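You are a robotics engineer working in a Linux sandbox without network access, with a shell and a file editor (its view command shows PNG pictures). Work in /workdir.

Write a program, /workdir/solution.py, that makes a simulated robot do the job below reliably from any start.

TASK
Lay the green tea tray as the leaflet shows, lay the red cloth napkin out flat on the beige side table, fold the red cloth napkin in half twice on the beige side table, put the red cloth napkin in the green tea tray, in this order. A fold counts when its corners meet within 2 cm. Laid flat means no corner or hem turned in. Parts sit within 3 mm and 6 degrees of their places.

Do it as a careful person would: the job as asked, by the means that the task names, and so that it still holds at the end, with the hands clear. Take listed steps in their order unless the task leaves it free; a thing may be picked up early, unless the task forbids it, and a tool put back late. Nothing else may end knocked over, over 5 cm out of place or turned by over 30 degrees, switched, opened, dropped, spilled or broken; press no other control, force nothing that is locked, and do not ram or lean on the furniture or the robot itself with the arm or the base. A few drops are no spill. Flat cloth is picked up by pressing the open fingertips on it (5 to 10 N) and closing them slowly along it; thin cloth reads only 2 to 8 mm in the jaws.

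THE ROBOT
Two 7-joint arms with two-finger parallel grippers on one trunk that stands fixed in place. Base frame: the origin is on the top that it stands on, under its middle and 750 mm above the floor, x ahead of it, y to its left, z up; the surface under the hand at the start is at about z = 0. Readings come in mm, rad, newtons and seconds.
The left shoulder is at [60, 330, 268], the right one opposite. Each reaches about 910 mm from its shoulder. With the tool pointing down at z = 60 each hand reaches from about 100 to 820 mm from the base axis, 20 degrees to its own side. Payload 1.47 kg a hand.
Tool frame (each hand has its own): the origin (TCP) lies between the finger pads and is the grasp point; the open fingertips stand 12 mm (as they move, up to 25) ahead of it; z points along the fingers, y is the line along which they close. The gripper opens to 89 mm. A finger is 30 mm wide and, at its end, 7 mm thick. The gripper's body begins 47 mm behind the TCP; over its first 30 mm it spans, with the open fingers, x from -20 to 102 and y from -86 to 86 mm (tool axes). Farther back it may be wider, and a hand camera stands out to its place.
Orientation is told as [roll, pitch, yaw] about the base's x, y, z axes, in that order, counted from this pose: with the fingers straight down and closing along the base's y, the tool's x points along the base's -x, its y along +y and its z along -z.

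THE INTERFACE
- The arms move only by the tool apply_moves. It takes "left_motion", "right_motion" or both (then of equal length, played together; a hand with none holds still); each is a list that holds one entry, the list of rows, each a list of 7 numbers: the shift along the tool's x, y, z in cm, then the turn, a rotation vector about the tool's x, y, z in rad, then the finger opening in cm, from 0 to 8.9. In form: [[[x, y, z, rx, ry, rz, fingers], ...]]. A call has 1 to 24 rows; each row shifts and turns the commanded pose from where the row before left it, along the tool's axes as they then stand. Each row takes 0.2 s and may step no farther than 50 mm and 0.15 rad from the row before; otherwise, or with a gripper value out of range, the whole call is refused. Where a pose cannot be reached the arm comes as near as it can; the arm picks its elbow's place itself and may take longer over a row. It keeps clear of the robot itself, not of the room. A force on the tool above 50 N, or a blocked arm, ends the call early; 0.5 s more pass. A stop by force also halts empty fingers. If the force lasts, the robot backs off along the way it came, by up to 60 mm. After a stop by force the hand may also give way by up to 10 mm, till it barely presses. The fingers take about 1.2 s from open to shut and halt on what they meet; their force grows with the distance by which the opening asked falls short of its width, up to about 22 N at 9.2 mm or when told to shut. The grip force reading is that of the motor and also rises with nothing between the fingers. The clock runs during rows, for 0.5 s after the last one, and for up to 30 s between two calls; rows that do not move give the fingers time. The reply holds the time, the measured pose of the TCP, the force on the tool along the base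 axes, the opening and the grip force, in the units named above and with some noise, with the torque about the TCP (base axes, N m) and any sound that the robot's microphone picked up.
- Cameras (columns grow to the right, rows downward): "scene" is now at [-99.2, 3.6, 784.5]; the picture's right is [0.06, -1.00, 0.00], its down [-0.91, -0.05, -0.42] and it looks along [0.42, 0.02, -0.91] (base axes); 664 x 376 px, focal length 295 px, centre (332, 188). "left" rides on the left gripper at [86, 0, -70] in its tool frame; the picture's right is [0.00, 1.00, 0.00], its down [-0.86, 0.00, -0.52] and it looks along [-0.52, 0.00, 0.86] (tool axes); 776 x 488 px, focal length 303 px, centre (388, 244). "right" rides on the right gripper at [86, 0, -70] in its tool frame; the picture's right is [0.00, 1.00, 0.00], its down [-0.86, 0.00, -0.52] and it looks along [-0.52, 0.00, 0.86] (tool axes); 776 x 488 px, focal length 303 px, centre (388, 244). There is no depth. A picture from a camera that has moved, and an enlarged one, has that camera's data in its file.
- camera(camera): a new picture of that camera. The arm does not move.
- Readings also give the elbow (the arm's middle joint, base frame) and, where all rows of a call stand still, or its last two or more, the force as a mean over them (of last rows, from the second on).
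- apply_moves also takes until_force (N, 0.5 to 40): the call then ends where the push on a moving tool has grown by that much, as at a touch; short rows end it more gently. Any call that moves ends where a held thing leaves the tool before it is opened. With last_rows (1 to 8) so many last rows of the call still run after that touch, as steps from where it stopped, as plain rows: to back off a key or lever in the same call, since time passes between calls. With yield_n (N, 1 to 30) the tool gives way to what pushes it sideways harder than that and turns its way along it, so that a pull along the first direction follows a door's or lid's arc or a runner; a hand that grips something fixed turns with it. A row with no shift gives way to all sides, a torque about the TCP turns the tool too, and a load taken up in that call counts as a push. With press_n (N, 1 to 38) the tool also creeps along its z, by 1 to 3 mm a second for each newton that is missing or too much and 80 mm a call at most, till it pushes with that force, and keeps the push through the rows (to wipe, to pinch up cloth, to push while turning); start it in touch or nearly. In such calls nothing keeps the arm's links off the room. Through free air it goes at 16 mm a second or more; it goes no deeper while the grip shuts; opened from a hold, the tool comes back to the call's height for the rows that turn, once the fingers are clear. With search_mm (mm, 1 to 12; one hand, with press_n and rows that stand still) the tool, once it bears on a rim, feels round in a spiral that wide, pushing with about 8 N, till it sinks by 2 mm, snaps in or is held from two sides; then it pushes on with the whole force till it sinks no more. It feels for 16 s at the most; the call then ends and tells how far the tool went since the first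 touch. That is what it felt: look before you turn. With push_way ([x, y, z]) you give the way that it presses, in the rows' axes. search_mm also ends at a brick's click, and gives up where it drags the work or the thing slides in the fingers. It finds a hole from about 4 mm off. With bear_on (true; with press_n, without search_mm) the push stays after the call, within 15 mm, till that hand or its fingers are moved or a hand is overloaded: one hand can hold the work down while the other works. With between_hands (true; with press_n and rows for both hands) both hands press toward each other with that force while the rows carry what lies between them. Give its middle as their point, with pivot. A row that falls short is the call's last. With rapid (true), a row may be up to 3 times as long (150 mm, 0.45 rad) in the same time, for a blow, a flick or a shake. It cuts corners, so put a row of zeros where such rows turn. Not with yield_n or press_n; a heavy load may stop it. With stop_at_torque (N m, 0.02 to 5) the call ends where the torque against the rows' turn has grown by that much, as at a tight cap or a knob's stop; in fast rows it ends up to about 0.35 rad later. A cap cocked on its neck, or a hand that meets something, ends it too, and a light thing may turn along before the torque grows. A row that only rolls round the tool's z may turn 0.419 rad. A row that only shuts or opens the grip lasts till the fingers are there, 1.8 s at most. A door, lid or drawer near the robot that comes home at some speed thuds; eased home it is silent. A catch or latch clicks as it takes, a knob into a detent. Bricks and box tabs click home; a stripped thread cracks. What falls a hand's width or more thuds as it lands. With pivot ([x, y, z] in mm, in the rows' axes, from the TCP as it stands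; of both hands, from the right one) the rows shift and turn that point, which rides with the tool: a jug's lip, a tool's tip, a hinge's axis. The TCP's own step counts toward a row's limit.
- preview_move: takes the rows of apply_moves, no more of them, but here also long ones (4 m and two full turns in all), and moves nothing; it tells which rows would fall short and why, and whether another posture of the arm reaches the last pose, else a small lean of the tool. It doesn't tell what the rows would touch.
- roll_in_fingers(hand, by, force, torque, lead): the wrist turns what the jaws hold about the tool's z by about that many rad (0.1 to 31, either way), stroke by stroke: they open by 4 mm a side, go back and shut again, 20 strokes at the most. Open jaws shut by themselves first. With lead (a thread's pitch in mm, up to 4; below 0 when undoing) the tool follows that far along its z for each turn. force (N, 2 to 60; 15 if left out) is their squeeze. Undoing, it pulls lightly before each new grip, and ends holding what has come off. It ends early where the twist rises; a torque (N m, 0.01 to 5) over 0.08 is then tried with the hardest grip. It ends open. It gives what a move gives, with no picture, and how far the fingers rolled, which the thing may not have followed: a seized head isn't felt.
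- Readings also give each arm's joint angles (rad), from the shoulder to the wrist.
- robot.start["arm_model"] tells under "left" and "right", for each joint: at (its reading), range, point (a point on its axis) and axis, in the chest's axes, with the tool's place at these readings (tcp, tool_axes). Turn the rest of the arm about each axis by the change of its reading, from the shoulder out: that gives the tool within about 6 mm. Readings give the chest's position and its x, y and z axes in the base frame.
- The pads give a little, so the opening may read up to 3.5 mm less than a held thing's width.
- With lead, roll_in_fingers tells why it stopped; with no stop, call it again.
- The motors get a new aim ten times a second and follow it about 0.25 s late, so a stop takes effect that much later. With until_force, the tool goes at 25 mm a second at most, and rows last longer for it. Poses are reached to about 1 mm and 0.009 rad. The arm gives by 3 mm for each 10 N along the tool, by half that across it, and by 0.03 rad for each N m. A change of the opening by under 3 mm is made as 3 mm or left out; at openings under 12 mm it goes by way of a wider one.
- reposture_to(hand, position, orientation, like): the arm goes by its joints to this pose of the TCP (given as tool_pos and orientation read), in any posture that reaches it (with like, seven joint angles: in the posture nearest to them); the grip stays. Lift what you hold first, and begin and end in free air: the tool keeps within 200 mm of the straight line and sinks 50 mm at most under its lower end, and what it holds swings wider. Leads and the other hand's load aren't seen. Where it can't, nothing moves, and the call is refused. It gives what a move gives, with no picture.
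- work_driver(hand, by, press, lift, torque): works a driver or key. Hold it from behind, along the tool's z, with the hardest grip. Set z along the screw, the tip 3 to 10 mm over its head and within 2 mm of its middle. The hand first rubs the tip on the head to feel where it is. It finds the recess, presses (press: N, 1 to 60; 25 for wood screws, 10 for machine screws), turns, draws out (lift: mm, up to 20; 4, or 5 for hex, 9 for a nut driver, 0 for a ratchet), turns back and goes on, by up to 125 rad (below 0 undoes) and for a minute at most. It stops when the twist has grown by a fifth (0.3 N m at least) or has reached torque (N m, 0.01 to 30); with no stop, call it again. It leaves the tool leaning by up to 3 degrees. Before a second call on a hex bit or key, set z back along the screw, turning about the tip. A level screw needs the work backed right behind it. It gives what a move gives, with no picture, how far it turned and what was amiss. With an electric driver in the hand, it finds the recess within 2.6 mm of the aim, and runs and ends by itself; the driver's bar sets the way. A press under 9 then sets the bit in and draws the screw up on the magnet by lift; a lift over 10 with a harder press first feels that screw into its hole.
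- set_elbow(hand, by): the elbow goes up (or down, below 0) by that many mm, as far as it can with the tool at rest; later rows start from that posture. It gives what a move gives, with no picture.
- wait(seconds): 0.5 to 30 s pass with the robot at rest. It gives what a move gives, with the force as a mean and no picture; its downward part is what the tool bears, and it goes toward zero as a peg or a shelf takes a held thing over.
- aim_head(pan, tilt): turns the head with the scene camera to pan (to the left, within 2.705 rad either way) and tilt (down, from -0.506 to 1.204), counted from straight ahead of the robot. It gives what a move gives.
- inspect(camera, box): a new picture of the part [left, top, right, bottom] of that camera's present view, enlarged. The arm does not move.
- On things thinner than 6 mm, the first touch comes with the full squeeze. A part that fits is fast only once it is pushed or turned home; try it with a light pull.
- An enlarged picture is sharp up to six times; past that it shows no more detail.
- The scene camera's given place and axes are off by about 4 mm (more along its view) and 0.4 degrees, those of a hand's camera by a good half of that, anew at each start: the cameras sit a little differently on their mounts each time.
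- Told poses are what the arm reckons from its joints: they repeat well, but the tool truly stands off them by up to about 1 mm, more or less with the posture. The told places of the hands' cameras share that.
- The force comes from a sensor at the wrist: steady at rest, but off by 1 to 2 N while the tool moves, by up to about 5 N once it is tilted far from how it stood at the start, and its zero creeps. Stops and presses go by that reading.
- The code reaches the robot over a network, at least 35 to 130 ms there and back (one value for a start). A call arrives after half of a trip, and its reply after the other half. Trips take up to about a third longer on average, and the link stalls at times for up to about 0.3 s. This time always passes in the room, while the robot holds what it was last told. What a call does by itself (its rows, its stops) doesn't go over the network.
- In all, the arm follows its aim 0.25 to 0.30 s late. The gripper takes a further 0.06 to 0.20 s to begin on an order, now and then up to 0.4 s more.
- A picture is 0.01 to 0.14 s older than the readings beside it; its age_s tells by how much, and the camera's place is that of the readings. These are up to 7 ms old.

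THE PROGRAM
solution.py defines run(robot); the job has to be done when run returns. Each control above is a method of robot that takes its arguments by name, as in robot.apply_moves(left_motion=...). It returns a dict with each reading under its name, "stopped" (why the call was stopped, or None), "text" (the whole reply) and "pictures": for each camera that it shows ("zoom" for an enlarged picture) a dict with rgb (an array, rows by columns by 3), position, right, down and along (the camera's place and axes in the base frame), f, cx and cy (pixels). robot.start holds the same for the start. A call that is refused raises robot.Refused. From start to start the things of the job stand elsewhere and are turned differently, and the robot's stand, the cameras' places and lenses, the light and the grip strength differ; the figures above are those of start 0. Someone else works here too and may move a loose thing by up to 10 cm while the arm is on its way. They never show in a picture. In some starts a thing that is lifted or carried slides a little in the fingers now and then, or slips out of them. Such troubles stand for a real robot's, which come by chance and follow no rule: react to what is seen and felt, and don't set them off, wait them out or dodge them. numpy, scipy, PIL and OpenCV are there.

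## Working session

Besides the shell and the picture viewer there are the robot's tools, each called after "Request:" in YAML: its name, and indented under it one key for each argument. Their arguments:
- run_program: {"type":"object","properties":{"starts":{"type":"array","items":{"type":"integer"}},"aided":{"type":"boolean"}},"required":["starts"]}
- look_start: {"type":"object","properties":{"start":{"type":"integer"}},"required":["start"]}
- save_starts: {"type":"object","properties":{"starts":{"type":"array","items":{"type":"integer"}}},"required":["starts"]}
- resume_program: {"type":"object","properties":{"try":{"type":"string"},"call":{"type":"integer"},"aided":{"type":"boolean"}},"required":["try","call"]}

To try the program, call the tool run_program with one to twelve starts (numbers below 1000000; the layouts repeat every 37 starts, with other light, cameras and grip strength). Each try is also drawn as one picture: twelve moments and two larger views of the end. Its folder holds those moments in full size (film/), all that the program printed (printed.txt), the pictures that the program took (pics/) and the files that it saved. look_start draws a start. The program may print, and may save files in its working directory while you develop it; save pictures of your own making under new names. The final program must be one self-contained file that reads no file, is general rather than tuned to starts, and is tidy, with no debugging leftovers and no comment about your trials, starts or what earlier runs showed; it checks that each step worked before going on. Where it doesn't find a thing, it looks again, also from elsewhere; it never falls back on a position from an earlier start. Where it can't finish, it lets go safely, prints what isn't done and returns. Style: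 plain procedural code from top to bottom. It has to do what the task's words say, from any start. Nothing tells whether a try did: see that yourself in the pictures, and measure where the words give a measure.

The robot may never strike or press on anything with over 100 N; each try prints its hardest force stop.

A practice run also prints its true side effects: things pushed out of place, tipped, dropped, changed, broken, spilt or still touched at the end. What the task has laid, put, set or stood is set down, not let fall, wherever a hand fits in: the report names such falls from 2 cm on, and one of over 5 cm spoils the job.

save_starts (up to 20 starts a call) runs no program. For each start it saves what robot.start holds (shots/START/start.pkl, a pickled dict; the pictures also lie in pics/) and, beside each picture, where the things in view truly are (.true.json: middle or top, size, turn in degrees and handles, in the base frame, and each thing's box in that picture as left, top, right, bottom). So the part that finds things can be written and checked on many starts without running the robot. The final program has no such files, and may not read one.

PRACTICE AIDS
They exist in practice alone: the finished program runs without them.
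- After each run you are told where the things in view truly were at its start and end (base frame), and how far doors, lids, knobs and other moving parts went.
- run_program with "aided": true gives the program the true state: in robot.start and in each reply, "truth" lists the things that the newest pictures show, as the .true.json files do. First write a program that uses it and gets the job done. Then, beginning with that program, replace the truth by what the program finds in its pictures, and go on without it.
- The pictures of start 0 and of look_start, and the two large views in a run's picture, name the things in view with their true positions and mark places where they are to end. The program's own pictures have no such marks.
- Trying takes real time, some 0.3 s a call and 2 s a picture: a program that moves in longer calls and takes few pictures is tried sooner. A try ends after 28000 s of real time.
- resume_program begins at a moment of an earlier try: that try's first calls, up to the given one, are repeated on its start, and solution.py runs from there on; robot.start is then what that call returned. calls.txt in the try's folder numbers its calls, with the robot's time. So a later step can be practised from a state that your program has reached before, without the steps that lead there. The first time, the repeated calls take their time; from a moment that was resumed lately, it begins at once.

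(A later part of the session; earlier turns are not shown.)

```bash
cd /workdir && cat src/tray.py; cat src/dev.py lib.py whole.py
```

```text
# ---------------------------------------------------------------- the tea things

def find_table_and_tray():
    """Look round with the head; returns about where the tray is."""
    extents, tray = [], None
    for pan, tilt in ((0.0, 1.1), (0.35, 1.0), (-0.35, 1.0), (-0.6, 1.15)):
        call("aim_head", pan=pan, tilt=tilt)
        table, spot = table_and_tray(picture("scene"))
        extents += list(table or [])
        tray = spot if tray is None else tray
        if extents and tray is not None and np.ptp(extents, axis=0)[1] > 750:
            break
    if not extents or tray is None:
        raise RuntimeError("the table and the tray were not found")
    now["table"] = np.min(extents, 0), np.max(extents, 0)
    return tray


def find_row(near):
    """Find the rings with the right hand's camera, and correct that camera by views from both ends of the row."""
    views, rows = [], []
    rise("right", 170.0)
    for yaw, shift, z in ((1.3, (-20, 0), 170), (-1.3, (-20, 0), 170), (-0.9, (-100, 40), 260), (0.9, (-100, -40), 260)):
        near = rows[0][:2] if rows else near
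        spot = at(near + shift, z)
        travel("right", spot, easy_yaw("right", spot, yaw))
        pic = picture("right")
        row = find_rings(pic, near)
        if row is not None:
            views.append(remounted(pic, -now["mount"].get("right", np.zeros(6))))
            rows.append(row)
            now["row"] = row
        if len(views) >= 2:
            mount, row, misfit = calibrate(views, rows)
            note("calibrated", mount, row, misfit)
            if misfit < 0.35:
                now["mount"]["right"], now["row"] = mount, row
                break
    if not rows:
        raise RuntimeError("the tray's rings were not found")


def on_tray(xy, margin=0.0):
    """Whether points lie within the tray's outline, widened by a margin."""
    x, y, way = now["row"]
    d = np.asarray(xy)[..., :2] - [x, y]
    return (abs(d @ heading(way) + RING_AHEAD) < TRAY[0] + margin) & (abs(d @ heading(way + np.pi / 2)) < TRAY[1] + margin)


def wanted(kind):
    return [k for k, _ in SETTING].count(kind) - [p["kind"] for p in now["laid"]].count(kind)


def notice(pic):
    """Bring the list of parts that are yet to be laid up to date; returns those seen in this picture."""
    lo, hi = now["table"]
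    near = pic["position"][:2]
    span = 1.6 * pic["position"][2]
    lo, hi = np.maximum([60, lo[1]], near - span), np.minimum(hi, near + span)
    seen = [p for p in find_parts(pic, PARTS, lo, hi) if all(np.linalg.norm(p["foot"][:2] - q["foot"][:2]) > 50 for q in now["laid"])]
    seen = [p for p in seen if p["score"] > 0.6 and (p["foot"][0] < now["row"][0] + 50 or p["foot"][1] > now["row"][1] + 140)]
    for p in seen:
        if on_tray(p["foot"]):
            p["foot"] = fit_rims(pic, PARTS[p["kind"]]["rims"], at(p["foot"], TRAY_FLOOR))[0]
    unseen = [p for p in now["parts"] if all(np.linalg.norm(p["foot"] - q["foot"]) > 40 for q in seen)]
    unseen.sort(key=lambda p: -np.linalg.norm(project(pic, p["foot"]) - [pic["cx"], pic["cy"] - 60]))
    now["parts"] = [p for kind in PARTS for p in [q for q in seen + unseen if q["kind"] == kind][:wanted(kind)]]
    grid = mesh(lo, hi, 12.0, 20.0)
    values, visible = sample(pic, grid, tints(pic))
    red = grid[visible & (values[..., 1] > 0.5)][:, :2]
    hidden = [xy for xy in now["cloth"] if not sample(pic, at(xy, 20.0)[None])[1][0]]
    now["cloth"] = hidden + list(red)
    return seen


def survey(kind=None):
    """Look over the table until the parts that are still wanted, or one of the given kind, are known."""
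    hi, row = now["table"][1], now["row"]
    for hand, spot, wish in (("left", (hi[0] - 300, hi[1] - 210, 370), 0.0), ("left", (hi[0] - 300, hi[1] - 420, 370), 0.0),
                             ("left", (hi[0] - 330, hi[1] - 300, 370), -1.6), ("left", (hi[0] - 330, hi[1] - 300, 370), 1.6),
                             ("right", (row[0] - 110, row[1] + 250, 330), 1.2), ("right", (row[0] - 110, row[1], 300), 1.2)):
        take_turn(hand)
        rise(hand, HOVER)
        travel(hand, np.array(spot), easy_yaw(hand, spot, wish), grip=OPEN)
        notice(picture(hand))
        kinds = [p["kind"] for p in now["parts"]]
        if kind in kinds or all(kinds.count(k) == wanted(k) for k in PARTS):
            return True
    return False


def holds(hand, kind):
    return abs(width(hand) - PARTS[kind]["width"]) < 5


def take(hand, kind, foot, yaw, gap, lift=22.0):
    """From above a part: go down round it, grip it and lift it a little. Returns where its foot is in the tool's axes."""
    shape = PARTS[kind]
    z = foot[2] + shape["tips"] + tips_ahead(shape["width"])
    move({hand: [{"p": at(foot, position(hand)[2]), "yaw": yaw, "grip": gap}, {"p": at(foot, foot[2] + shape["height"] + 32)}]})
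    blocked = go(hand, p=at(foot, z), step=5, options={"until_force": 6.0})["stopped"]
    if not blocked:
        offset = attitude(hand).T @ (foot - position(hand))
        go(hand, grip=shape["width"] + 3.0)
        go(hand, grip=max(shape["width"] - 12.0, 0.0))
        if holds(hand, kind):
            go(hand, p=position(hand) + [0, 0, lift], step=12)
        if holds(hand, kind):
            return offset * [1, 0, 1]
    note("take failed", blocked, width(hand))
    let_go(hand, gap)
    return None


def let_go(hand, gap):
    go(hand, grip=gap)
    p = position(hand)
    move({hand: [{"p": p + [0, 0, 20], "step": 10}, {"p": at(p, max(HOVER, p[2] + 60))}]})


def pick(hand, part):
    """Pick up a part after looking again from right above it. Returns its foot in the tool's axes, or None.

    Close to a wall the hand leans away from it, and only moves the part into the open.
    """
    kind, things = part["kind"], obstacles(but=part)
    gap = min(PARTS[kind]["width"] + 22.0, OPEN)
    grasp = part["foot"] + [0, 0, PARTS[kind]["tips"] + tips_ahead(gap)]
    take_turn(hand)
    tilt, yaw = 0.0, roomy_yaw(hand, grasp, gap, things)
    if room(grasp, yaw, gap, things[things[:, 3] > 500]) < 18:
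        tilt, yaw = max((tilt, yaw), (0.3, roomy_yaw(hand, grasp, gap, things, 0.3)), key=lambda c: room(grasp, c[1], gap, things, c[0]) + 10 * c[0])
    if room(grasp, yaw, gap, things, tilt) < 2:
        gap = PARTS[kind]["width"] + 9.0
    rise(hand, HOVER)
    travel(hand, at(grasp, HOVER), yaw, then=[{"p": grasp}], lean=lean_to(yaw, -tilt), grip=OPEN)
    seen = [p for p in notice(picture(hand)) if p["kind"] == kind and np.linalg.norm(p["foot"] - part["foot"]) < 15]
    now["parts"] = [p for p in now["parts"] if p is not part and not any(p is q for q in seen)]
    if not seen:
        return None
    check(kind, seen[0]["foot"], (tilt, room(at(seen[0]["foot"], grasp[2]), yaw, gap, obstacles(), tilt)))
    offset = take(hand, kind, seen[0]["foot"], yaw, gap)
    if offset is None:
        notice(picture(hand))
    elif tilt:
        return move_off_wall(hand, kind, offset, gap)
    return offset


def move_off_wall(hand, kind, offset, gap):
    """Stand a held part down again a little way from the wall, without turning the hand."""
    foot, yaw, things = at(position(hand) + attitude(hand) @ offset, 0.0), yaw_and_lean(hand)[0], obstacles()
    grasp = position(hand) - [0, 0, 22]

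    def merit(shift):
        free = min(room(grasp + k * shift, yaw, gap, things[things[:, 3] < 500], 0.3) for k in (0.5, 1.0))
        alone = (np.linalg.norm(things[:, :2] - (foot + shift)[:2], axis=1) - things[:, 2]).min()
        return min(free, 12) + min(alone, 55) + min(*(now["table"][1] - (foot + shift)[:2]), 110) - 0.05 * np.linalg.norm(shift)

    shift = max((s for s in mesh((-100, -90), (1, 91), 10.0, 0.0).reshape(-1, 3) if turnable(hand, grasp + s, yaw, 0.25)), key=merit)
    go(hand, p=position(hand) + shift, step=20)
    if holds(hand, kind) and set_down(hand, kind, offset, foot + shift) is not None:
        now["parts"].append({"kind": kind, "foot": foot + shift, "score": 1.0})
        return let_go(hand, gap)
    look_for_lost(hand)


def carry(hand, kind, offset, xy, yaw, height):
    """Carry a part to a point, no higher than the things along the way ask for. Returns whether it is still held."""
    here, things = position(hand), obstacles()
    things = things[things[:, 3] < 100]
    line = np.vstack([np.linspace(a, b, 20) for a, b in pairs([s[:2] for s in plan(hand, route(hand, at(xy, here[2]), yaw))])])
    near = np.linalg.norm(things[:, None, :2] - line, axis=-1).min(1) - things[:, 2]
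    under = max(np.max(things[near < 75, 3], initial=0.0), np.max(things[near < 140, 3], initial=0.0) - offset[2] - 42)
    z = max(under + 18, height) + offset[2]
    go(hand, p=at(here, z), step=25)
    if holds(hand, kind):
        travel(hand, at(xy, z), yaw)
    return holds(hand, kind)


def set_down(hand, kind, offset, foot):
    """Lower a held part until it stands at foot. Returns how far above that it met something (None: it is gone)."""
    p = foot - attitude(hand) @ offset
    go(hand, p=p + [0, 0, 4], step=4, options={"until_force": 4.0})
    if not now["reply"]["stopped"]:
        go(hand, p=p - [0, 0, 6], step=1.0, options={"until_force": 3.0})
    return position(hand)[2] - p[2] if holds(hand, kind) else None


def look_for_lost(hand):
    """After a part has left the fingers: look at where it was."""
    note("LOST", position(hand))
    go(hand, p=at(position(hand), HOVER + 60), grip=OPEN)
    notice(picture(hand))


def stand_aside(hand, kind, offset):
    """Stand a held part on a free spot that both hands reach."""
    things, row = obstacles(), now["row"]
    best = np.array([390.0, max(row[1] + 280, -60.0)])
    spots = mesh(best - [90, 50], best + [110, 130], 20.0, 0.0).reshape(-1, 3)
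    spots = [s for s in spots if max(reach(h, s) for h in HANDS) < REACH - 30]
    spot = max(spots, key=lambda s: min((np.linalg.norm(things[:, :2] - s[:2], axis=1) - things[:, 2]).min(), 140) - 0.05 * np.linalg.norm(s[:2] - best))
    yaw = roomy_yaw(hand, at(spot, offset[2]), OPEN, things)
    if carry(hand, kind, offset, spot[:2], yaw, 22.0 if hand == "left" else 38.0):
        go(hand, p=at(spot, offset[2] + 18), step=20)
        if set_down(hand, kind, offset, spot) is not None:
            now["parts"].append({"kind": kind, "foot": spot, "score": 1.0})
            return let_go(hand, min(PARTS[kind]["width"] + 22.0, OPEN))
    look_for_lost(hand)


def fetch(kind):
    """Get a part of this kind into the right hand; returns its foot in the tool's axes."""
    for _ in range(10):
        part = min((p for p in now["parts"] if p["kind"] == kind), key=lambda p: reach("right", p["foot"]), default=None)
        if part is None:
            if not survey(kind):
                raise RuntimeError(f"no upright {kind} was found")
            continue
        hand = "right" if part["foot"][1] < max(now["row"][1] + 470, 90) and reach("right", part["foot"]) < REACH else "left"
        offset = pick(hand, part)
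        if offset is not None and hand == "right":
            return offset
        if offset is not None:
            stand_aside("left", kind, offset)
    raise RuntimeError(f"the {kind} could not be picked up")


def ring_yaw(ring):
    """The fingers close across the row, and the camera is on the side away from the pot."""
    return now["row"][2] + (np.pi / 2 if ring == 0 else -np.pi / 2)


def seat(kind, ring):
    """Where a part's foot belongs: on its ring, or between that and the middle of the part under it."""
    under = [p["off"] for p in now["laid"] if p["ring"] == ring and p["kind"] == PARTS[kind].get("on")]
    return ring_feet(now["row"])[ring] + at(0.7 * under[0] if under else (0, 0), PARTS[kind]["seat"])


def seat_held(kind, foot, offset):
    """From above its place, set the right hand's part down there; if it does not go home, stand it aside."""
    top = foot - attitude("right") @ offset + [0, 0, PARTS[kind]["sink"] + 5]
    move({"right": [{"p": at(top, position("right")[2]), "step": 30}, {"p": top, "step": 15}]})
    high = set_down("right", kind, offset, foot) if holds("right", kind) else None
    note("set down", kind, high, force("right"))
    if high is None:
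        look_for_lost("right")
    elif high > (2.2 if "on" in PARTS[kind] else 9.0):
        go("right", p=top + [0, 0, 10], step=10)
        stand_aside("right", kind, offset + [0, 0, 2])
    else:
        let_go("right", PARTS[kind]["width"] + 7.0)
        return True
    return False


def place(kind, ring, offset):
    """Carry the right hand's part to its place, if the tray still lies as it did. Returns whether it was let go there."""
    front = ring_feet(now["row"])[ring][:2] - 100 * heading(now["row"][2])
    if not carry("right", kind, offset, front, ring_yaw(ring), 40.0):
        look_for_lost("right")
        return False
    pic = picture("right")
    fits = [(*fit_rims(pic, RING, foot), foot) for foot in ring_feet(now["row"])]
    note("front", [(seen[:2] - foot[:2], round(share, 2)) for seen, share, foot in fits])
    if not any(share > 0.35 and np.linalg.norm(seen - foot) < 3 for seen, share, foot in fits):
        stand_aside("right", kind, offset)
        look_at_tray_again()
        return False
    rise("right", seat(kind, ring)[2] + PARTS[kind]["sink"] + 15 + offset[2])
    return seat_held(kind, seat(kind, ring), offset)


def look_at_tray_again():
    park("right")
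    find_row(find_table_and_tray() + RING_AHEAD * heading(0.0))
    for part in now["laid"]:
        part["foot"] = at(ring_feet(now["row"])[part["ring"]], part["foot"][2])


def sight(kind, ring):
    """From above a ring: the foot of the part on it, and how far that is off the ring's middle; None if it is not there."""
    for _ in range(2):
        foot, yaw = seat(kind, ring), ring_yaw(ring)
        travel("right", at(foot - 45 * tool(yaw)[:, 0], HOVER + 15), yaw)
        pic = picture("right")
        middle, share = fit_rims(pic, RING, ring_feet(now["row"])[ring])
        if share > 0.3:
            seen = find_near(pic, kind, foot, 22.0)
            note("sight", kind, (middle - ring_feet(now["row"])[ring])[:2], share, seen if seen is None else (seen - middle)[:2])
            check(kind, ring_feet(now["row"])[ring], "vs ring")
            now["row"][:2] += (middle - ring_feet(now["row"])[ring])[:2]
            return None if seen is None else (seen, (seen - middle)[:2])
        look_at_tray_again()
    return None


def true_up(kind, ring):
    """Measure a part against its ring, and take and set it again while it is off. Returns how far off it stays."""
    for allowed in (1.6, 1.8, 2.1, 2.6):
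        seen = sight(kind, ring)
        if seen is None:
            notice(picture("right"))
            return None
        foot, off = seen
        if np.linalg.norm(off) < allowed:
            return off
        offset = take("right", kind, foot, ring_yaw(ring), PARTS[kind]["width"] + 9.0, PARTS[kind]["sink"] + 5)
        if offset is not None and not seat_held(kind, seat(kind, ring), offset):
            return None
    raise RuntimeError(f"the {kind} does not sit on its place")


def lay(kind, ring):
    for _ in range(6):
        off = true_up(kind, ring) if place(kind, ring, fetch(kind)) else None
        if off is not None:
            return now["laid"].append({"kind": kind, "ring": ring, "foot": seat(kind, ring), "off": off})
    raise RuntimeError(f"the {kind} could not be set on its place")


def lay_tray():
    for hand in HANDS:
        straighten(hand)
    find_row(find_table_and_tray() + RING_AHEAD * heading(0.0))
    survey()
    for kind, ring in SETTING:
        lay(kind, ring)

def truth(name):
    return [t for t in now["reply"].get("truth", []) if name in t["name"]]


def box3(c, r, z0, z1):
    return [[c[0] + a, c[1] + b, z] for a in (-r, r) for b in (-r, r) for z in (z0, z1)]


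def say(tag, hand):
    r = now["reply"]
    print(tag, "t", r["clock"], hand[0], r[hand + "_tool_pos"], r[hand + "_orientation"], "F", r[hand + "_wrist_force"], "w", width(hand), r[hand + "_grip_force"], r["stopped"] or "")


def nap(tag=""):
    t = truth("napkin")
    if not t:
        print(tag, "napkin not seen"); return None
    t = t[0]
    print(tag, "nap", np.array(t["own_corners"]).astype(int).tolist(), "top", t["top_z"], "open", t["lies_open"], {k: v for k, v in t.items() if k not in ("name", "centre", "corners", "top_z", "own_corners", "lies_open", "box")})
    return np.array(t["own_corners"])


def keep(name, pic, **more):
    import pickle
    pickle.dump(dict(pic=pic, truth=now["reply"].get("truth"), reply={k: v for k, v in now["reply"].items() if k != "pictures"}, **more), open(name + ".pkl", "wb"))
    return pic


def note(*a):
    np.set_printoptions(precision=2, suppress=True, linewidth=200)
    with open("log.txt", "a") as f:
        print(round(now["reply"]["clock"]), *[round(float(x), 2) if isinstance(x, (float, np.floating)) else x for x in a], file=f)


def check(kind, foot, extra):
    t = [t for t in now["reply"].get("truth", []) if t["name"].endswith(kind)]
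    if t:
        t = min(t, key=lambda t: np.linalg.norm(np.array(t["centre"][:2]) - foot[:2]))
        note("  true", kind, foot, "err", foot[:2] - t["centre"][:2], t["foot_top_z"], "tilt", t["tilt"], extra)


def check_held(hand, kind, offset):
    keep(f"held_{kind}_{round(now['reply']['clock'])}", picture(hand), offset=offset)
    check(kind, position(hand) + attitude(hand) @ offset, "held")


_call = call


def call(name, **args):
    r = _call(name, **args)
    if r.get("stopped") and "as much as was asked" not in r["stopped"]:
        note("STOP", name, r["stopped"])
    odd = [l for l in r["text"].split("\n") if not l.startswith(("clock", "left_", "right_", "chest", "head pan", "left joints", "right joints")) and not any(w in l for w in ("hardest press", "stops so far", "as much as was asked", "stopped in row"))]
    if odd and name not in ("camera", "inspect") and odd != now.get("odd"):
        note("TEXT", name, odd)
        now["odd"] = odd
    if "left_elbow" in r:
        import json
        with open("joints.txt", "a") as f:
            print(json.dumps([name, r["clock"]] + [r[h + k] for h in HANDS for k in ("_tool_pos", "_orientation", "_joint angles", "_elbow", "_wrist_force", "_gripper_width")]), file=f)
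    return r


ARM = {'left': {'at': [0.4222, -0.42883, -0.11886, 2.28394, -0.05358, 1.28578, -2.81679], 'range': [[-3.05433, 3.05433], [-2.02458, 2.05949], [-3.05433, 3.05433], [-0.05236, 3.15905], [-3.05433, 3.05433], [-1.65806, 3.10669], [-3.05433, 3.05433]], 'point': [[60.0, 330.0, 0.0], [60.0, 330.0, 0.0], [-51.1, 379.9, 266.5], [-5.4, 366.2, 288.2], [327.6, 256.9, 265.6], [327.6, 256.9, 265.6], [399.4, 232.5, 168.5]], 'axis': [[0.0, 0.0, -1.0], [0.4098, 0.9122, 0.0], [0.3793, -0.1704, -0.9094], [0.3086, 0.9499, -0.0493], [-0.9079, 0.3096, 0.2827], [0.3233, 0.9463, 0.0021], [0.0008, -0.0025, 1.0]], 'slides': [False, False, False, False, False, False, False], 'tcp': [399.3, 232.9, 18.7], 'tool_axes': [[-1.0, 0.0044, 0.0008], [0.0044, 1.0, 0.0025], [-0.0008, 0.0025, -1.0]]}, 'right': {'at': [0.89658, -0.35483, -0.25552, 2.15094, -0.08849, 1.33745, -2.46423], 'range': [[-3.05433, 3.05433], [-2.02458, 2.05949], [-3.05433, 3.05433], [-0.05236, 3.15905], [-3.05433, 3.05433], [-1.65806, 3.10669], [-3.05433, 3.05433]], 'point': [[60.0, -330.0, 0.0], [60.0, -330.0, 0.0], [-3.6, -409.5, 274.8], [36.5, -380.6, 292.4], [314.5, -166.0, 287.8], [314.5, -166.0, 287.8], [373.5, -118.4, 190.6]], 'axis': [[0.0, 0.0, 1.0], [-0.7812, 0.6243, 0.0], [-0.2169, -0.2714, 0.9377], [-0.6078, 0.7892, 0.0878], [0.7578, 0.6095, -0.2328], [-0.6264, 0.7795, 0.0019], [-0.0024, 0.0005, -1.0]], 'slides': [False, False, False, False, False, False, False], 'tcp': [373.1, -118.3, 40.8], 'tool_axes': [[-1.0, 0.0005, 0.0024], [0.0005, 1.0, 0.0005], [-0.0024, 0.0005, -1.0]]}}


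def resume(robot, tray):
    now.update(robot=robot, reply=robot.start, arm=ARM, chest=np.array([0.0, 0.0, 268.0]))
    if "left_tool_pos" not in robot.start:
        call("wait", seconds=0.5)
    now["grip"] = {h: OPEN if width(h) > 85 else (0.0 if width(h) < 9 else width(h)) for h in HANDS}
    now["table"] = np.array([tray[0] - 415.0, tray[1] - 260]), np.array([tray[0] + 362.0, tray[1] + 915])
    now["row"] = np.array([tray[0] + 107.5, tray[1], 0.0])
    now.update(leaflet=np.array([tray[0] + 197.0, tray[1] + (190 if tray[1] > -300 else 280)]), folds=[], creases=[], held=[], tried=[])
    now["laid"] = [{"kind": k, "ring": r, "foot": seat(k, r), "off": np.zeros(2)} for k, r in SETTING]


def top_view(name, centre, half=300):
    pic = keep(name, zoom("scene", picture("scene"), box3(centre, half, 0, 20)))
    return nap(name)

def tag(name):
    return "%04d_%s" % (now["reply"]["clock"], name)


def state(name):
    t = truth("napkin")
    if t:
        t = t[0]
        c = np.array(t["own_corners"])
        d = lambda i, j: int(np.linalg.norm(c[i] - c[j]))
        note("  ==", name, "open", t["lies_open"], "top", t["top_z"], c.astype(int).tolist(), "sides", [d(0, 1), d(1, 2), d(2, 3), d(3, 0)], "diag", [d(0, 2), d(1, 3)])


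def saw(pic, shape):
    keep(tag("view"), pic, shape={**shape, "patch": shape["patch"].astype(bool), "stripes": shape["stripes"].astype(np.float16)})
    state("view")
    note("  saw", round(shape["share"], 3), box_of(shape)[2], round(box_of(shape)[3], 3), len(now.get("folds", [])), [(t["p"].astype(int).tolist(), int(np.degrees(t["angle"])), round(float(t["square"]), 1)) for t in tips_of(shape)])


def film(name):
    keep(tag(name), picture("scene"))
    state(name)


def leaves(name, way):
    keep(tag(name), picture("scene"))
    t = truth("napkin")
    if t:
        c = np.array(t[0]["own_corners"])
        d = c[:, :2] - fingertips("right")[:2]
        note("  ==", name, "along", (d @ heading(way)).round().astype(int), "across", (d @ heading(way + np.pi / 2)).round().astype(int), "z", c[:, 2].astype(int), "tips z", [round(fingertips(h)[2]) for h in HANDS], "w", [width(h) for h in HANDS])


T0 = time.time()


def time_check():
    if time.time() - T0 > LIMIT * 60:
        raise RuntimeError("time is up")
LIMIT = 38


def run(robot):
    begin(robot)
    try:
        lay_tray()
        note("TRAY DONE", round((time.time() - T0) / 60, 1))
        print("napkin", do_napkin())
    except Exception as e:
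        import traceback
        print("FAILED", traceback.format_exc() if not isinstance(e, RuntimeError) else e)
    note("END", round((time.time() - T0) / 60, 1))
```

```bash
cd /workdir && cat src/cloth.py
```

```text
# ---------------------------------------------------------------- handling cloth

def slack(hand, xy, z=30.0):
    """How far points are inside the space where a hand that points down may work at any yaw."""
    x, y = np.moveaxis(np.asarray(xy, float), -1, 0)
    (far, left), (row_x, row_y) = now["table"][1], now["row"][:2]
    own, other = (np.hypot(x - 60, y - 330 * s) for s in ((1, -1) if hand == "left" else (-1, 1)))
    leaflet = np.hypot(np.maximum(now["leaflet"][0] - x, 0), np.maximum(y - now["leaflet"][1], 0))
    beaker = np.hypot(x - row_x, y - row_y - RING_PITCH)
    nearest = 219 + (0.2 * max(640 - left, 0) if hand == "left" else 0)
    return np.min([reach_at(z) - 12 - own, own - nearest + 0.12 * z, other - 187 + 0.06 * z, far - 120 - x, left - 115 - y, leaflet - 110, beaker - 145, y - row_y - 180, x - 165], 0)


def off_arm(p, hand, q):
    """How far points p are from an arm that reaches from its shoulder to points q."""
    arm, to_p = q - SHOULDER[hand], p - SHOULDER[hand]
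    along = np.clip((arm * to_p).sum(-1) / (arm * arm).sum(-1), 0, 1)
    return np.linalg.norm(to_p - along[..., None] * arm, axis=-1)


def hands_room(left, right):
    """How far the hands are inside their spaces at these points, and clear of each other's arms."""
    clear = np.minimum(190.0, 0.9 * np.linalg.norm(left - right, axis=-1))
    return np.min([slack("left", left), slack("right", right), off_arm(left, "right", right) - clear, off_arm(right, "left", left) - clear], 0)


def line_room(middle, way, ahead, half):
    """The room for both hands at the ends of a line that lies across a direction, some way ahead of a middle."""
    return hands_room(*(in_frame(middle, way, ahead, side * half * np.sign(np.cos(way))) for side in (1, -1)))


def work_spot():
    return np.array([390.0, np.clip(now["row"][1] + 470, 40.0, 190.0)])


def find_lane(sides, half, path, wish, turns, size, suits=None):
    """Where to lay hanging cloth of a size down: the end of the way, its direction, and the path shortened to fit.

    suits rates the cloth's middle and direction for the step that is to follow.
    """
    ends = mesh((180, now["row"][1] + 180), now["table"][1] - 110, 10.0, 0.0)[..., :2].reshape(-1, 2)
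    best = (-np.inf,)
    for way in wish + np.unique([turns, np.negative(turns)]):
        middles = in_frame(ends, way, 14 - size[0] / 2, 0.0)
        rims = [in_frame(middles, way, a * size[0] / 2, b * size[1] / 2) for a in (-1, 1) for b in (-1, 1)]
        lies = np.min([np.maximum(slack("left", p), slack("right", p)) for p in rims], 0)
        merit = 0.25 * np.minimum(lies, 25) - 0.03 * abs(middles - work_spot()).sum(1) - 7 * abs(way - wish) + (suits(middles, way) if suits else 0)
        for scale in (1.0, 0.94, 0.88, 0.82, 0.76):
            free = np.full(len(ends), np.inf)
            for back, z in path:
                spots = {h: in_frame(ends, way, -back * scale, side * half) for h, side in sides.items()}
                clear = [off_arm(spots[a], b, spots[b]) - min(150, 1.75 * half) for a in spots for b in spots if a != b]
                free = np.min([free, *clear, *(slack(h, p, z + TIP) for h, p in spots.items())], 0)
            total = merit + 2 * np.minimum(free, 2) + 110 * scale
            if total.max() > best[0]:
                best = total.max(), ends[total.argmax()], way, [(back * scale, z) for back, z in path]
                now["dev_lane"] = free[total.argmax()], lies[total.argmax()], suits and suits(middles[total.argmax()], way)
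    note("lane", best[1], best[2], best[3][0], "free, lies, suits", *now["dev_lane"])
    return best[1:]


def fingertips(hand):
    return position(hand) + TIP * attitude(hand)[:, 2]


def held_at(tips, lean):
    return {"p": tips - TIP * tool(0.0, lean)[:, 2], "lean": lean}


def unwrapped(hand, p, yaw):
    return azimuth(hand, p) - twist(hand, p, yaw)


def faces_point(p, yaw, other):
    """Whether the camera of a hand at p is on the side of a point close by."""
    return np.linalg.norm(other - p) < 245 and unit(p - other) @ heading(yaw) > 0.45


def either_way(hand, p, yaw, turn, later, other=None):
    """Of a yaw at p and its opposite, the one that leaves the wrist most room for a turn and the points that follow.

    The hand's camera is kept from facing the point where the other hand works.
    """
    def spare(y):
        first, crowded = twist(hand, p, y), other is not None and faces_point(p, y, other)
        return min(3 * (np.pi - abs(first - np.pi)) - 0.7, 0.9, *(np.pi - abs(azimuth(hand, q) - y - turn - np.pi) for q in later)) - 0.6 * crowded

    return max((unwrapped(hand, p, yaw + k * np.pi) for k in (0, 1)), key=lambda y: spare(y) - 0.02 * wrist_travel(hand, p, y))


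def bear(holds, frames, step=25.0):
    """Carry cloth through frames (middle, direction, half the hands' distance, height of the fingertips).

    holds gives each hand's side of the direction, its yaw against it, and how far it leans ahead when it is high up,
    which swings the fingertips back. Returns whether all still hold.
    """
    paths = {hand: [] for hand in holds}
    for middle, way, half, z in frames:
        for hand, (side, yaw, lean) in holds.items():
            tips = at(in_frame(middle, way, 0.0, side * half), z)
            yaw = np.clip(way + yaw, azimuth(hand, tips) - 2 * np.pi + 0.4, azimuth(hand, tips) - 0.4)
            lean *= np.clip((z - 40) / 250, 0, 1)
            paths[hand].append({**held_at(tips - at(120 * np.sin(lean) * heading(way), 0.0), lean_to(way, lean)), "yaw": yaw})
    return glide(paths, step) and all(width(h) > 1.2 for h in holds)


def lane_ends(lane, aside):
    return [in_frame(lane[0], lane[1], -back, aside) for back in (0, lane[2][0][0])]


def held_line(sides, lane):
    """The middle between the hands' fingertips, the way that they face (within half a turn of a lane's) and half their distance."""
    left, right = fingertips("left")[:2], fingertips("right")[:2]
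    way = np.arctan2(*(left - right)[::-1]) - sides["left"] * np.pi / 2
    return (left + right) / 2, lane[1] + wrap(way - lane[1]), np.linalg.norm(left - right) / 2


def lifting(middle, way, half, lane, new_half):
    """Frames that lift cloth from where it is held to the start of a lane."""
    end, new_way, path = lane
    first, last = np.r_[middle, way, half, min(path[0][1], 150)], np.r_[end - path[0][0] * heading(new_way), new_way, new_half, path[0][1]]
    steps = np.linspace(first, last, 2 + int(abs(new_way - way) / 0.5))
    return [(s[:2], *s[2:]) for s in steps]


def landing(lane, half):
    end, way, path = lane
    return [(end - back * heading(way), way, half, z) for back, z in path[1:]]


def squeeze(hands, **options):
    """Shut fingers that are nearly closed, and once more where they halt with a weak grip."""
    for _ in range(3):
        move({h: [{"grip": 6.0}] for h in hands}, **options)
        move({h: [{"grip": 0.0}] for h in hands})
        hands = [h for h in hands if now["reply"][h + "_grip_force"] < 15]
        if not hands:
            return


def pinch(spots, gap, top=4.0):
    """Press the open fingertips on the cloth, close them along it and lift a little. Returns the widths that they hold."""
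    move({h: [{"p": at(xy, position(h)[2]), "grip": gap}, {"p": at(xy, top + tips_ahead(gap) + 12), "step": 25}] for h, xy in spots.items()})
    press_down(spots, PRESS)
    move({h: [{"grip": 14.0, "rows": int(gap / 6)}] for h in spots}, press_n=PRESS)
    squeeze(list(spots), press_n=PRESS)
    move({h: [{"p": position(h) + [0, 0, 8], "step": 8}] for h in spots})
    note("pinch", {h: (width(h), now["reply"][h + "_grip_force"], gap) for h in spots})
    return np.array([width(h) for h in spots])


def stretch(most):
    """Draw the hands apart until the cloth between them is taut; returns how far apart they then are."""
    left, right = position("left"), position("right")
    more = unit(left - right) * (most - np.linalg.norm(left - right)) / 2
    move({"left": [{"p": left + more}], "right": [{"p": right - more}]}, 5.0, until_force=2.5)
    return np.linalg.norm(position("left") - position("right"))


def leave(hands, way, gap=22.0, ahead=25.0):
    """Open the fingers and go off the cloth, ahead and up."""
    move({h: [{"grip": gap, "rows": 2}] for h in hands})
    move({h: [{"p": position(h) + at(ahead * heading(way), 25), "step": 12}, {"p": position(h) + at(ahead * heading(way), 95)}] for h in hands})


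def press_down(hands, press):
    """Bring the fingertips down on the cloth and press."""
    for hand in hands:
        go(hand, p=at(position(hand), tips_ahead(width(hand)) - 6), step=3, options={"until_force": 3.0})
    move({h: [{"rows": 3}] for h in hands}, press_n=press)


def unpinch(hands, gap, slide=(0.0, 0.0)):
    """Open the fingers along the table, which spreads the pinched ridge out again, and lift them."""
    press_down(hands, 5.0)
    move({h: [{"p": position(h) + at(slide, 0.0), "grip": gap, "rows": int(gap / 6)}, {"rows": 2}] for h in hands}, press_n=5.0)
    move({h: [{"p": position(h) + [0, 0, 20], "step": 10}, {"p": position(h) + [0, 0, 90]}] for h in hands})


def forget_napkin():
    """The napkin is about to change: its folds, and which of its grips and hems were tried, no longer count."""
    now.update(folds=[], creases=[], held=[], tried=[])


def give_up_hold(hands):
    """Lower what the hands still hold to the table and let it go."""
    note("GIVE UP", [width(h) for h in hands])
    forget_napkin()
    glide({h: [{"p": at(position(h), min(position(h)[2], 60.0))}] for h in hands}, 25.0)
    leave(hands, 0.0, 40.0, 0.0)


def hover(hand, xy, yaw, gap):
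    """Go above a point of the napkin and look at it from there."""
    rise(hand, 110.0)
    travel(hand, at(xy, 120.0), yaw, then=[{"p": at(xy, 27.0)}], grip=gap)
    grid = mesh(xy - 130, xy + 130, CELL, 2.0)
    pic = picture(hand)
    keep(tag("hover_" + hand[0]), pic)
    return shape_of(grid, *cloth_layers(pic, grid))


def make_way(xy):
    """Before both hands go to their points: take the right one out of the left one's way to xy."""
    if np.linalg.norm(np.linspace(position("left")[:2], xy, 20) - position("right")[:2], axis=1).min() < 260:
        park("right")


def draw_in(xy):
    """Press on the napkin where it lies too close to a shoulder or a wall, and slide it toward the open."""
    hand = min(HANDS, key=lambda h: reach(h, xy))
    shift = work_spot() + [0, 110] - xy
    way = np.arctan2(*shift[::-1]) if reach(hand, xy) > 260 else azimuth(hand, xy)
    lean = lean_to(way, 0.4)
    take_turn(hand)
    rise(hand, HOVER)
    travel(hand, at(xy + 90 * heading(way), 130.0), way + np.pi, grip=14.0)
    glide({hand: [held_at(at(xy, z), lean) for z in (90.0, 45.0)]})
    down = {"push_way": (attitude(hand).T @ [0, 0, -1]).tolist()}
    go(hand, p=position(hand) - [0, 0, 45], step=4, options={"until_force": 2.5})
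    go(hand, p=position(hand) + at(120 * unit(heading(way) + unit(shift)), 0.0), step=12, options={"press_n": 4.0, **down})
    go(hand, p=position(hand) + [0, 0, 90])
    now["napkin"] = now["napkin"] + 110 * unit(heading(way) + unit(shift))


def view_napkin():
    """The napkin's shape from above, in as many views as it takes to see all of it."""
    (_, right), (far, left) = now["table"]
    grid = mesh((-20, max(right, now["row"][1] - 160)), (far - 12, left - 12), CELL, 2.0)
    searches = [(250, left - 220), work_spot(), (500, left - 220), (330, now["row"][1] + 100)]
    layers, aim, looks = np.zeros((3,) + grid.shape[:2]), now["napkin"], 0
    while True:
        hand = "left" if aim[1] > now["row"][1] + 200 else "right"
        spot = np.array([max(aim[0], 340.0), min(aim[1], left - 170)]) - SHOULDER[hand]
        spot = at(SHOULDER[hand] + unit(spot) * min(np.linalg.norm(spot), 540.0), 410.0)
        take_turn(hand)
        rise(hand, HOVER)
        travel(hand, spot, azimuth(hand, spot) + np.pi, lean=lean_to(azimuth(hand, spot), -0.2), grip=OPEN)
        pic = picture(hand)
        seen = np.array(cloth_layers(pic, grid))
        layers = np.where(seen[2] > 0, seen, layers)
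        shape = shape_of(grid, layers[0], layers[1], layers[2] > 0)
        if shape is None and not searches:
            raise RuntimeError("the napkin was not found")
        looks += shape is not None
        if shape is not None and (shape["hidden"].mean() < 0.01 or looks == 3):
            now["napkin"] = shape["middle"]
            saw(pic, shape)
            return shape
        aim = searches.pop(0) if shape is None else shape["middle"] + 90 * unit(shape["outline"][shape["hidden"]].mean(0) - shape["middle"])


# ---------------------------------------------------------------- laying the napkin flat

def grips_of(shape, hems):
    """Places near the rim where a ridge can be pinched up along the weave: what each lies on, and what it is worth."""
    tips, grips = tips_of(shape), []
    corners = [t["p"] for t in tips if t["square"] > 0.55]
    for tip in tips:
        for side in (-1, 1):
            ridge = tip["way"] - side * np.pi / 4
            if tip["square"] > 0.55:
                grips.append({"p": in_frame(tip["p"], ridge, 13.0, side * 38.0), "ridge": ridge, "on": "corner", "worth": 0.4 * tip["square"]})
            elif tip["angle"] < 2.0:
                grips.append({"p": in_frame(tip["p"], ridge, 12.0, side * 27.0), "ridge": ridge, "on": "tip", "worth": 0.3 * tip["square"] - 0.2})
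    for hem in hems:
        count = len(hem["points"])
        for i in np.linspace(1, count - 2, count // 4 + 2).astype(int):
            to_corner = min((np.linalg.norm(hem["points"][i] - c) for c in corners), default=200.0)
            if to_corner > 60:
                worth = min(count / 30, 1.0) * (0.35 + 0.3 * (85 < to_corner < 190)) - 0.1
                grips.append({"p": hem["points"][i] + 13 * heading(hem["ways"][i]), "ridge": hem["ways"][i], "on": "hem", "worth": worth})
    points, ways, _ = rim_of(shape)
    for p, way in zip(points[::6], ways[::6]):
        spot = p + 20 * heading(way)
        if all(np.linalg.norm(spot - c) > 60 for c in corners):
            ridge = way + wrap(4 * (weave_at(shape, spot) - way)) / 4
            grips.append({"p": spot, "ridge": ridge, "on": "cloth", "worth": -0.25 * any(np.linalg.norm(spot - t["p"]) < 45 for t in tips)})
    for grip in grips:
        grip["cover"] = read(shape, "patch", in_frame(grip["p"], grip["ridge"], [[-8], [0], [12]], [-22, -15, 15, 22])).mean()
        if any(np.cos(grip["ridge"] - way) < -0.8 for way in now["folds"] + now["creases"]):
            grip.update(on="cloth", worth=-0.5)
    return [g for g in grips if g["cover"] > 0.8]


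def come_over(hand, shape, p, yaw, gap, landmark=None):
    """Hover over a point of the napkin and return its place as seen from there; None if the napkin no longer lies as it did."""
    closer = hover(hand, p, yaw, gap)
    if closer is None:
        return None
    landmark = p if landmark is None else landmark
    window = mesh(landmark - 45, landmark + 45, 3.0, 0.0)[..., :2].reshape(-1, 2)
    shifts = mesh((-12, -12), (12.1, 12.1), 1.5, 0.0)[..., :2].reshape(-1, 2)
    misfit = sum(abs(read(closer, layer, window + shifts[:, None]) - read(shape, layer, window)).mean(1) for layer in ("patch", "stripes"))
    best = np.argmin(misfit + 0.0005 * np.linalg.norm(shifts, axis=1))
    note("closer", hand, shifts[best], misfit[best])
    return p + shifts[best] * (misfit[best] < 0.22) if misfit[best] < 0.38 else None


def facing(shape, left, right):
    """For two points of the rim: the way from the napkin's body to the line through them, and each hand's side of that way."""
    line = np.arctan2(*(left - right)[::-1])
    side = 1 if (left - shape["middle"]) @ heading(line - np.pi / 2) > 0 else -1
    return line - side * np.pi / 2, {"left": side, "right": -side}


def pinch_up(spots, gap):
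    """Pinch crumpled cloth, again and wider where the fingers come up empty. Returns whether all hands hold it."""
    for more in (0.0, 10.0):
        pinch(spots, gap + more, 22.0)
        spots = {h: xy for h, xy in spots.items() if width(h) < 1.3}
        if not spots:
            return True
    return False


def hang(shape, grip):
    """Lift the napkin by one grip until it hangs free, and draw it out along the table."""
    p, gap = grip["p"], 34.0 if grip["on"] == "tip" else 40.0
    hand = "left"
    lane = find_lane({hand: 0}, 0.0, HANG, -np.pi / 2, np.arange(0, 1.0, 0.15), (400, 120))
    end, way, path = lane
    turn = wrap(way - np.arctan2(*(p - shape["middle"])[::-1]))
    yaw = either_way(hand, p, grip["ridge"], turn, [end - path[0][0] * heading(way), end])
    take_turn(hand)
    p = come_over(hand, shape, p, yaw, gap)
    if p is None:
        return
    holds = {hand: (0, yaw + turn - way, 0.0)}
    forget_napkin()
    if not (pinch_up({hand: p}, gap) and bear(holds, lifting(p, way - turn, 0.0, lane, 0.0), 45.0) and bear(holds, landing(lane, 0.0), 32.0)):
        return give_up_hold([hand])
    leave([hand], way, 30.0, 20.0)
    now["napkin"] = end - 170 * heading(way)


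def ready_hands(shape, grips, half, gap, path, turns, suits=None):
    """Choose a lane for spreading, and bring both hands over their grips. Returns the lane, spots and holds, or None."""
    way, sides = facing(shape, *(g["p"] for g in grips.values()))
    spots, others = {}, {"left": grips["right"]["p"], "right": grips["left"]["p"]}
    for wish, swings in (((1 - sides["left"]) * np.pi / 2, turns), (way, (0, 0.15))):
        lane = find_lane(sides, half, path, wish, swings, (SIDE, SIDE), suits)
        turn = wrap(lane[1] - way)
        yaws = {h: either_way(h, g["p"], g["ridge"], turn, lane_ends(lane, sides[h] * half), others[h]) for h, g in grips.items()}
        if not all(faces_point(g["p"], yaws[h], others[h]) for h, g in grips.items()):
            break
    else:
        return None
    make_way(grips["left"]["p"])
    for hand in HANDS:
        spots[hand] = come_over(hand, shape, grips[hand]["p"], yaws[hand], gap)
        if spots[hand] is None:
            return None
    return lane, spots, {h: (sides[h], yaws[h] + turn - lane[1], 0.0) for h in HANDS}


def spread(shape, grips):
    """Lift the napkin by two grips, draw it taut between them and lay it down, folded there, with its body trailing."""
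    ready = ready_hands(shape, grips, 142.0, 38.0, SPREAD, (0, 0.15, 0.3, 0.45))
    if ready is None:
        return
    lane, spots, holds = ready
    sides = {h: holds[h][0] for h in HANDS}
    forget_napkin()
    half = np.linalg.norm(spots["left"] - spots["right"]) / 2
    if not (pinch_up(spots, 38.0) and bear(holds, lifting(*held_line(sides, lane), lane, min(half - 4, 130)), 35.0)):
        return give_up_hold(HANDS)
    half = stretch(320.0) / 2 - 4
    if half > 153:
        lane = find_lane(sides, 190.0, DIAGONAL, lane[1], (0, 0.15, 0.3, 0.45), (278, 300))
        bear(holds, [(lane[0] - lane[2][0][0] * heading(lane[1]), lane[1], half, lane[2][0][1])])
        half = stretch(410.0) / 2 - 4
    note("taut", 2 * half + 8)
    film("taut")
    if not bear(holds, landing(lane, half)):
        return give_up_hold(HANDS)
    leave(HANDS, lane[1], 30.0, 15.0)
    now["napkin"], now["creases"] = lane[0] - 125 * heading(lane[1]), [lane[1]]


def flaw(hems, way):
    """How much the hem that faces a direction is turned in or crumpled (0 to 1)."""
    return np.clip((85 - sum((np.cos(hem["ways"] - way) < -0.8).sum() for hem in hems)) / 33, 0, 1)


def spread_by_hem(shape, grips):
    """Lift the napkin by a ridge along one hem, so that the other hems fall open, lay it down and smooth the ridge out.

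    It is laid so that it can be folded next, or taken by the hem opposite a side that is still turned in.
    """
    span = np.linalg.norm(grips["left"]["p"] - grips["right"]["p"])
    faces, hems = facing(shape, *(g["p"] for g in grips.values()))[0], hems_of(shape)
    wishes = {k: 0.12 + 0.3 * flaw(hems, faces - k * np.pi / 2) * shape["share"] for k in (-1, 1)}

    def suits(middles, way):
        rooms = [(wish, line_room(middles, way + k * np.pi / 2, 130.0, 143.0)) for k, wish in wishes.items()]
        rooms.append((0.4, np.maximum(*(line_room(middles, way + k * np.pi / 2, 0.0, 144.0) for k in (0, 1)))))
        return sum(wish * np.clip(room, -40, 12) for wish, room in rooms)

    ready = ready_hands(shape, grips, min(span / 2 + 8, 144.0), 36.0, BY_HEM, (0, 0.2, 0.4, 0.55, 0.67, 0.78), suits)
    if ready is None:
        return
    lane, spots, holds = ready
    if pinch(spots, 36.0, 12.0).min() < 1.3:
        return unpinch(HANDS, 36.0, 14 * heading(faces))
    earlier = now["held"]
    forget_napkin()
    holds = {h: (side, yaw - wrap(2 * yaw - np.pi) / 2, 0.42) for h, (side, yaw, _) in holds.items()}
    middle, way, half = held_line({h: holds[h][0] for h in HANDS}, lane)
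    if not bear(holds, lifting(middle, way, half - 1, lane, half - 2), 35.0):
        return give_up_hold(HANDS)
    half = stretch(310.0) / 2 - 3
    note("taut", 2 * half + 6, "span", span)
    film("taut")
    if not bear(holds, landing(lane, half)[:-1]):
        return give_up_hold(HANDS)
    film("landed")
    unpinch(HANDS, 42.0, 30 * heading(lane[1]))
    now["napkin"], now["held"] = lane[0] - 140 * heading(lane[1]), [w + lane[1] - way for w in earlier[-3:]] + [lane[1]]


def hem_grips(shape, hems):
    """Places where a ridge can be pinched up along the rim: each with the way into the cloth, and what it is worth."""
    places = []
    for tip in tips_of(shape):
        for side in (-1, 1) if tip["square"] > 0.55 else ():
            inward = tip["way"] + side * np.pi / 4
            places.append((in_frame(tip["p"], inward, 0.0, -side * 14.0), inward, "corner", 0.5))
    for hem in hems:
        places += [(hem["points"][i], hem["ways"][i], "hem", 0.0) for i in np.linspace(0, len(hem["points"]) - 1, len(hem["points"]) // 7 + 2).astype(int)]
    if shape["share"] > 0.72:
        points, ways, stray = rim_of(shape)
        places += [(points[i], ways[i], "cloth", -0.4) for i in np.flatnonzero(stray < 6)[::4]]
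    grips = [{"p": p + 28 * heading(inward), "inward": inward, "ridge": inward + np.pi / 2, "on": on, "worth": worth} for p, inward, on, worth in places]
    return [g for g in grips if read(shape, "patch", in_frame(g["p"], g["inward"], [[-20], [0], [22]], [-8, 0, 8])).mean() > 0.8]


def rate_hem(shape, hems, left, right):
    """How promising it is to lift the napkin by a ridge through two grips at its rim."""
    way, _ = facing(shape, left["p"], right["p"])
    if max(np.cos(g["inward"] - way) for g in (left, right)) > -0.95:
        return -np.inf
    value = 3.0 + np.linalg.norm(left["p"] - right["p"]) / 100 + 1.6 * flaw(hems, way + np.pi)
    line, hemmed = np.linspace(left["p"], right["p"], 20) + 28 * heading(way), np.vstack([shape["middle"]] + [h["points"] for h in hems])
    if np.mean(np.linalg.norm(line[:, None] - hemmed, axis=-1).min(1) < 16) > 0.62:
        return value
    return value - 1.2 if shape["share"] > 0.72 and max((shape["outline"] - left["p"]) @ heading(way)) < 60 else -np.inf


def rate_spread(shape, hems, left, right):
    """How promising it is to spread the napkin by any two grips."""
    beyond = max((shape["outline"] - left["p"]) @ heading(facing(shape, left["p"], right["p"])[0]))
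    return min(np.linalg.norm(left["p"] - right["p"]), 290) / 200 - beyond * np.clip(5 * (shape["share"] - 0.45), 0, 1) / 110


def promise(grip):
    """What a grip is worth, less if it was tried before."""
    return grip["worth"] - 0.6 * sum(np.linalg.norm(grip["p"] - p) < 25 for p in now["tried"])


def unfold(shape):
    """One step toward a flat napkin: spread it by a hem, else by two grips far apart, else hang it by one."""
    hems, choices = hems_of(shape), []
    grips = grips_of(shape, hems)
    for step, rate, places in ((spread_by_hem, rate_hem, hem_grips(shape, hems)), (spread, rate_spread, grips)):
        near = {h: [g for g in places if slack(h, g["p"]) > 0] for h in HANDS}
        for left, right in itertools.product(near["left"], near["right"]):
            line = left["p"] - right["p"]
            if np.linalg.norm(line) > 200 and line[1] > -30:
                again = sum(np.cos(w - facing(shape, left["p"], right["p"])[0]) > 0.8 for w in now["held"])
                choices.append((rate(shape, hems, left, right) + promise(left) + promise(right) + 0.2 * unit(line)[1] - 0.6 * again, step, left, right))
    for value, step, left, right in sorted(choices, key=lambda c: -c[0]):
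        if np.isfinite(value) and shape["share"] > 0.235 and hands_room(left["p"], right["p"]) > 0 and len(now["tried"]) < 10:
            note(step.__name__.upper(), value, [(g["p"], g["on"], round(g["worth"], 2)) for g in (left, right)])
            now["tried"] += [left["p"], right["p"]]
            return step(shape, {"left": left, "right": right})
    grip = max(grips, key=lambda g: promise(g) + 0.7 * (g["on"] in ("tip", "corner")) + g["cover"] + 0.01 * min(slack("left", g["p"]), 5)
               + (np.linalg.norm(g["p"] - shape["middle"]) - 0.5 * np.linalg.norm(g["p"] - work_spot())) / 300)
    note("HANG", grip["p"], grip["on"], grip["worth"], slack("left", grip["p"]))
    now["tried"].append(grip["p"])
    if slack("left", grip["p"]) > 0:
        return hang(shape, grip)
    draw_in(grip["p"])


def lies_flat(shape):
    """Whether four corners lie out at their full distances, with the square between them filled."""
    corners = np.array([t["p"] for t in tips_of(shape) if t["square"] > 0.5])
    if len(corners) != 4:
        return False
    spans = np.sort(np.linalg.norm(corners[:, None] - corners, axis=-1), axis=1)
    hemmed = sum(len(hem["points"]) for hem in hems_of(shape))
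    return spans[:, 1].min() > 290 and spans[:, 3].min() > 416 and shape["share"] > 0.91 and box_of(shape)[3] > 0.94 and hemmed > 320
```

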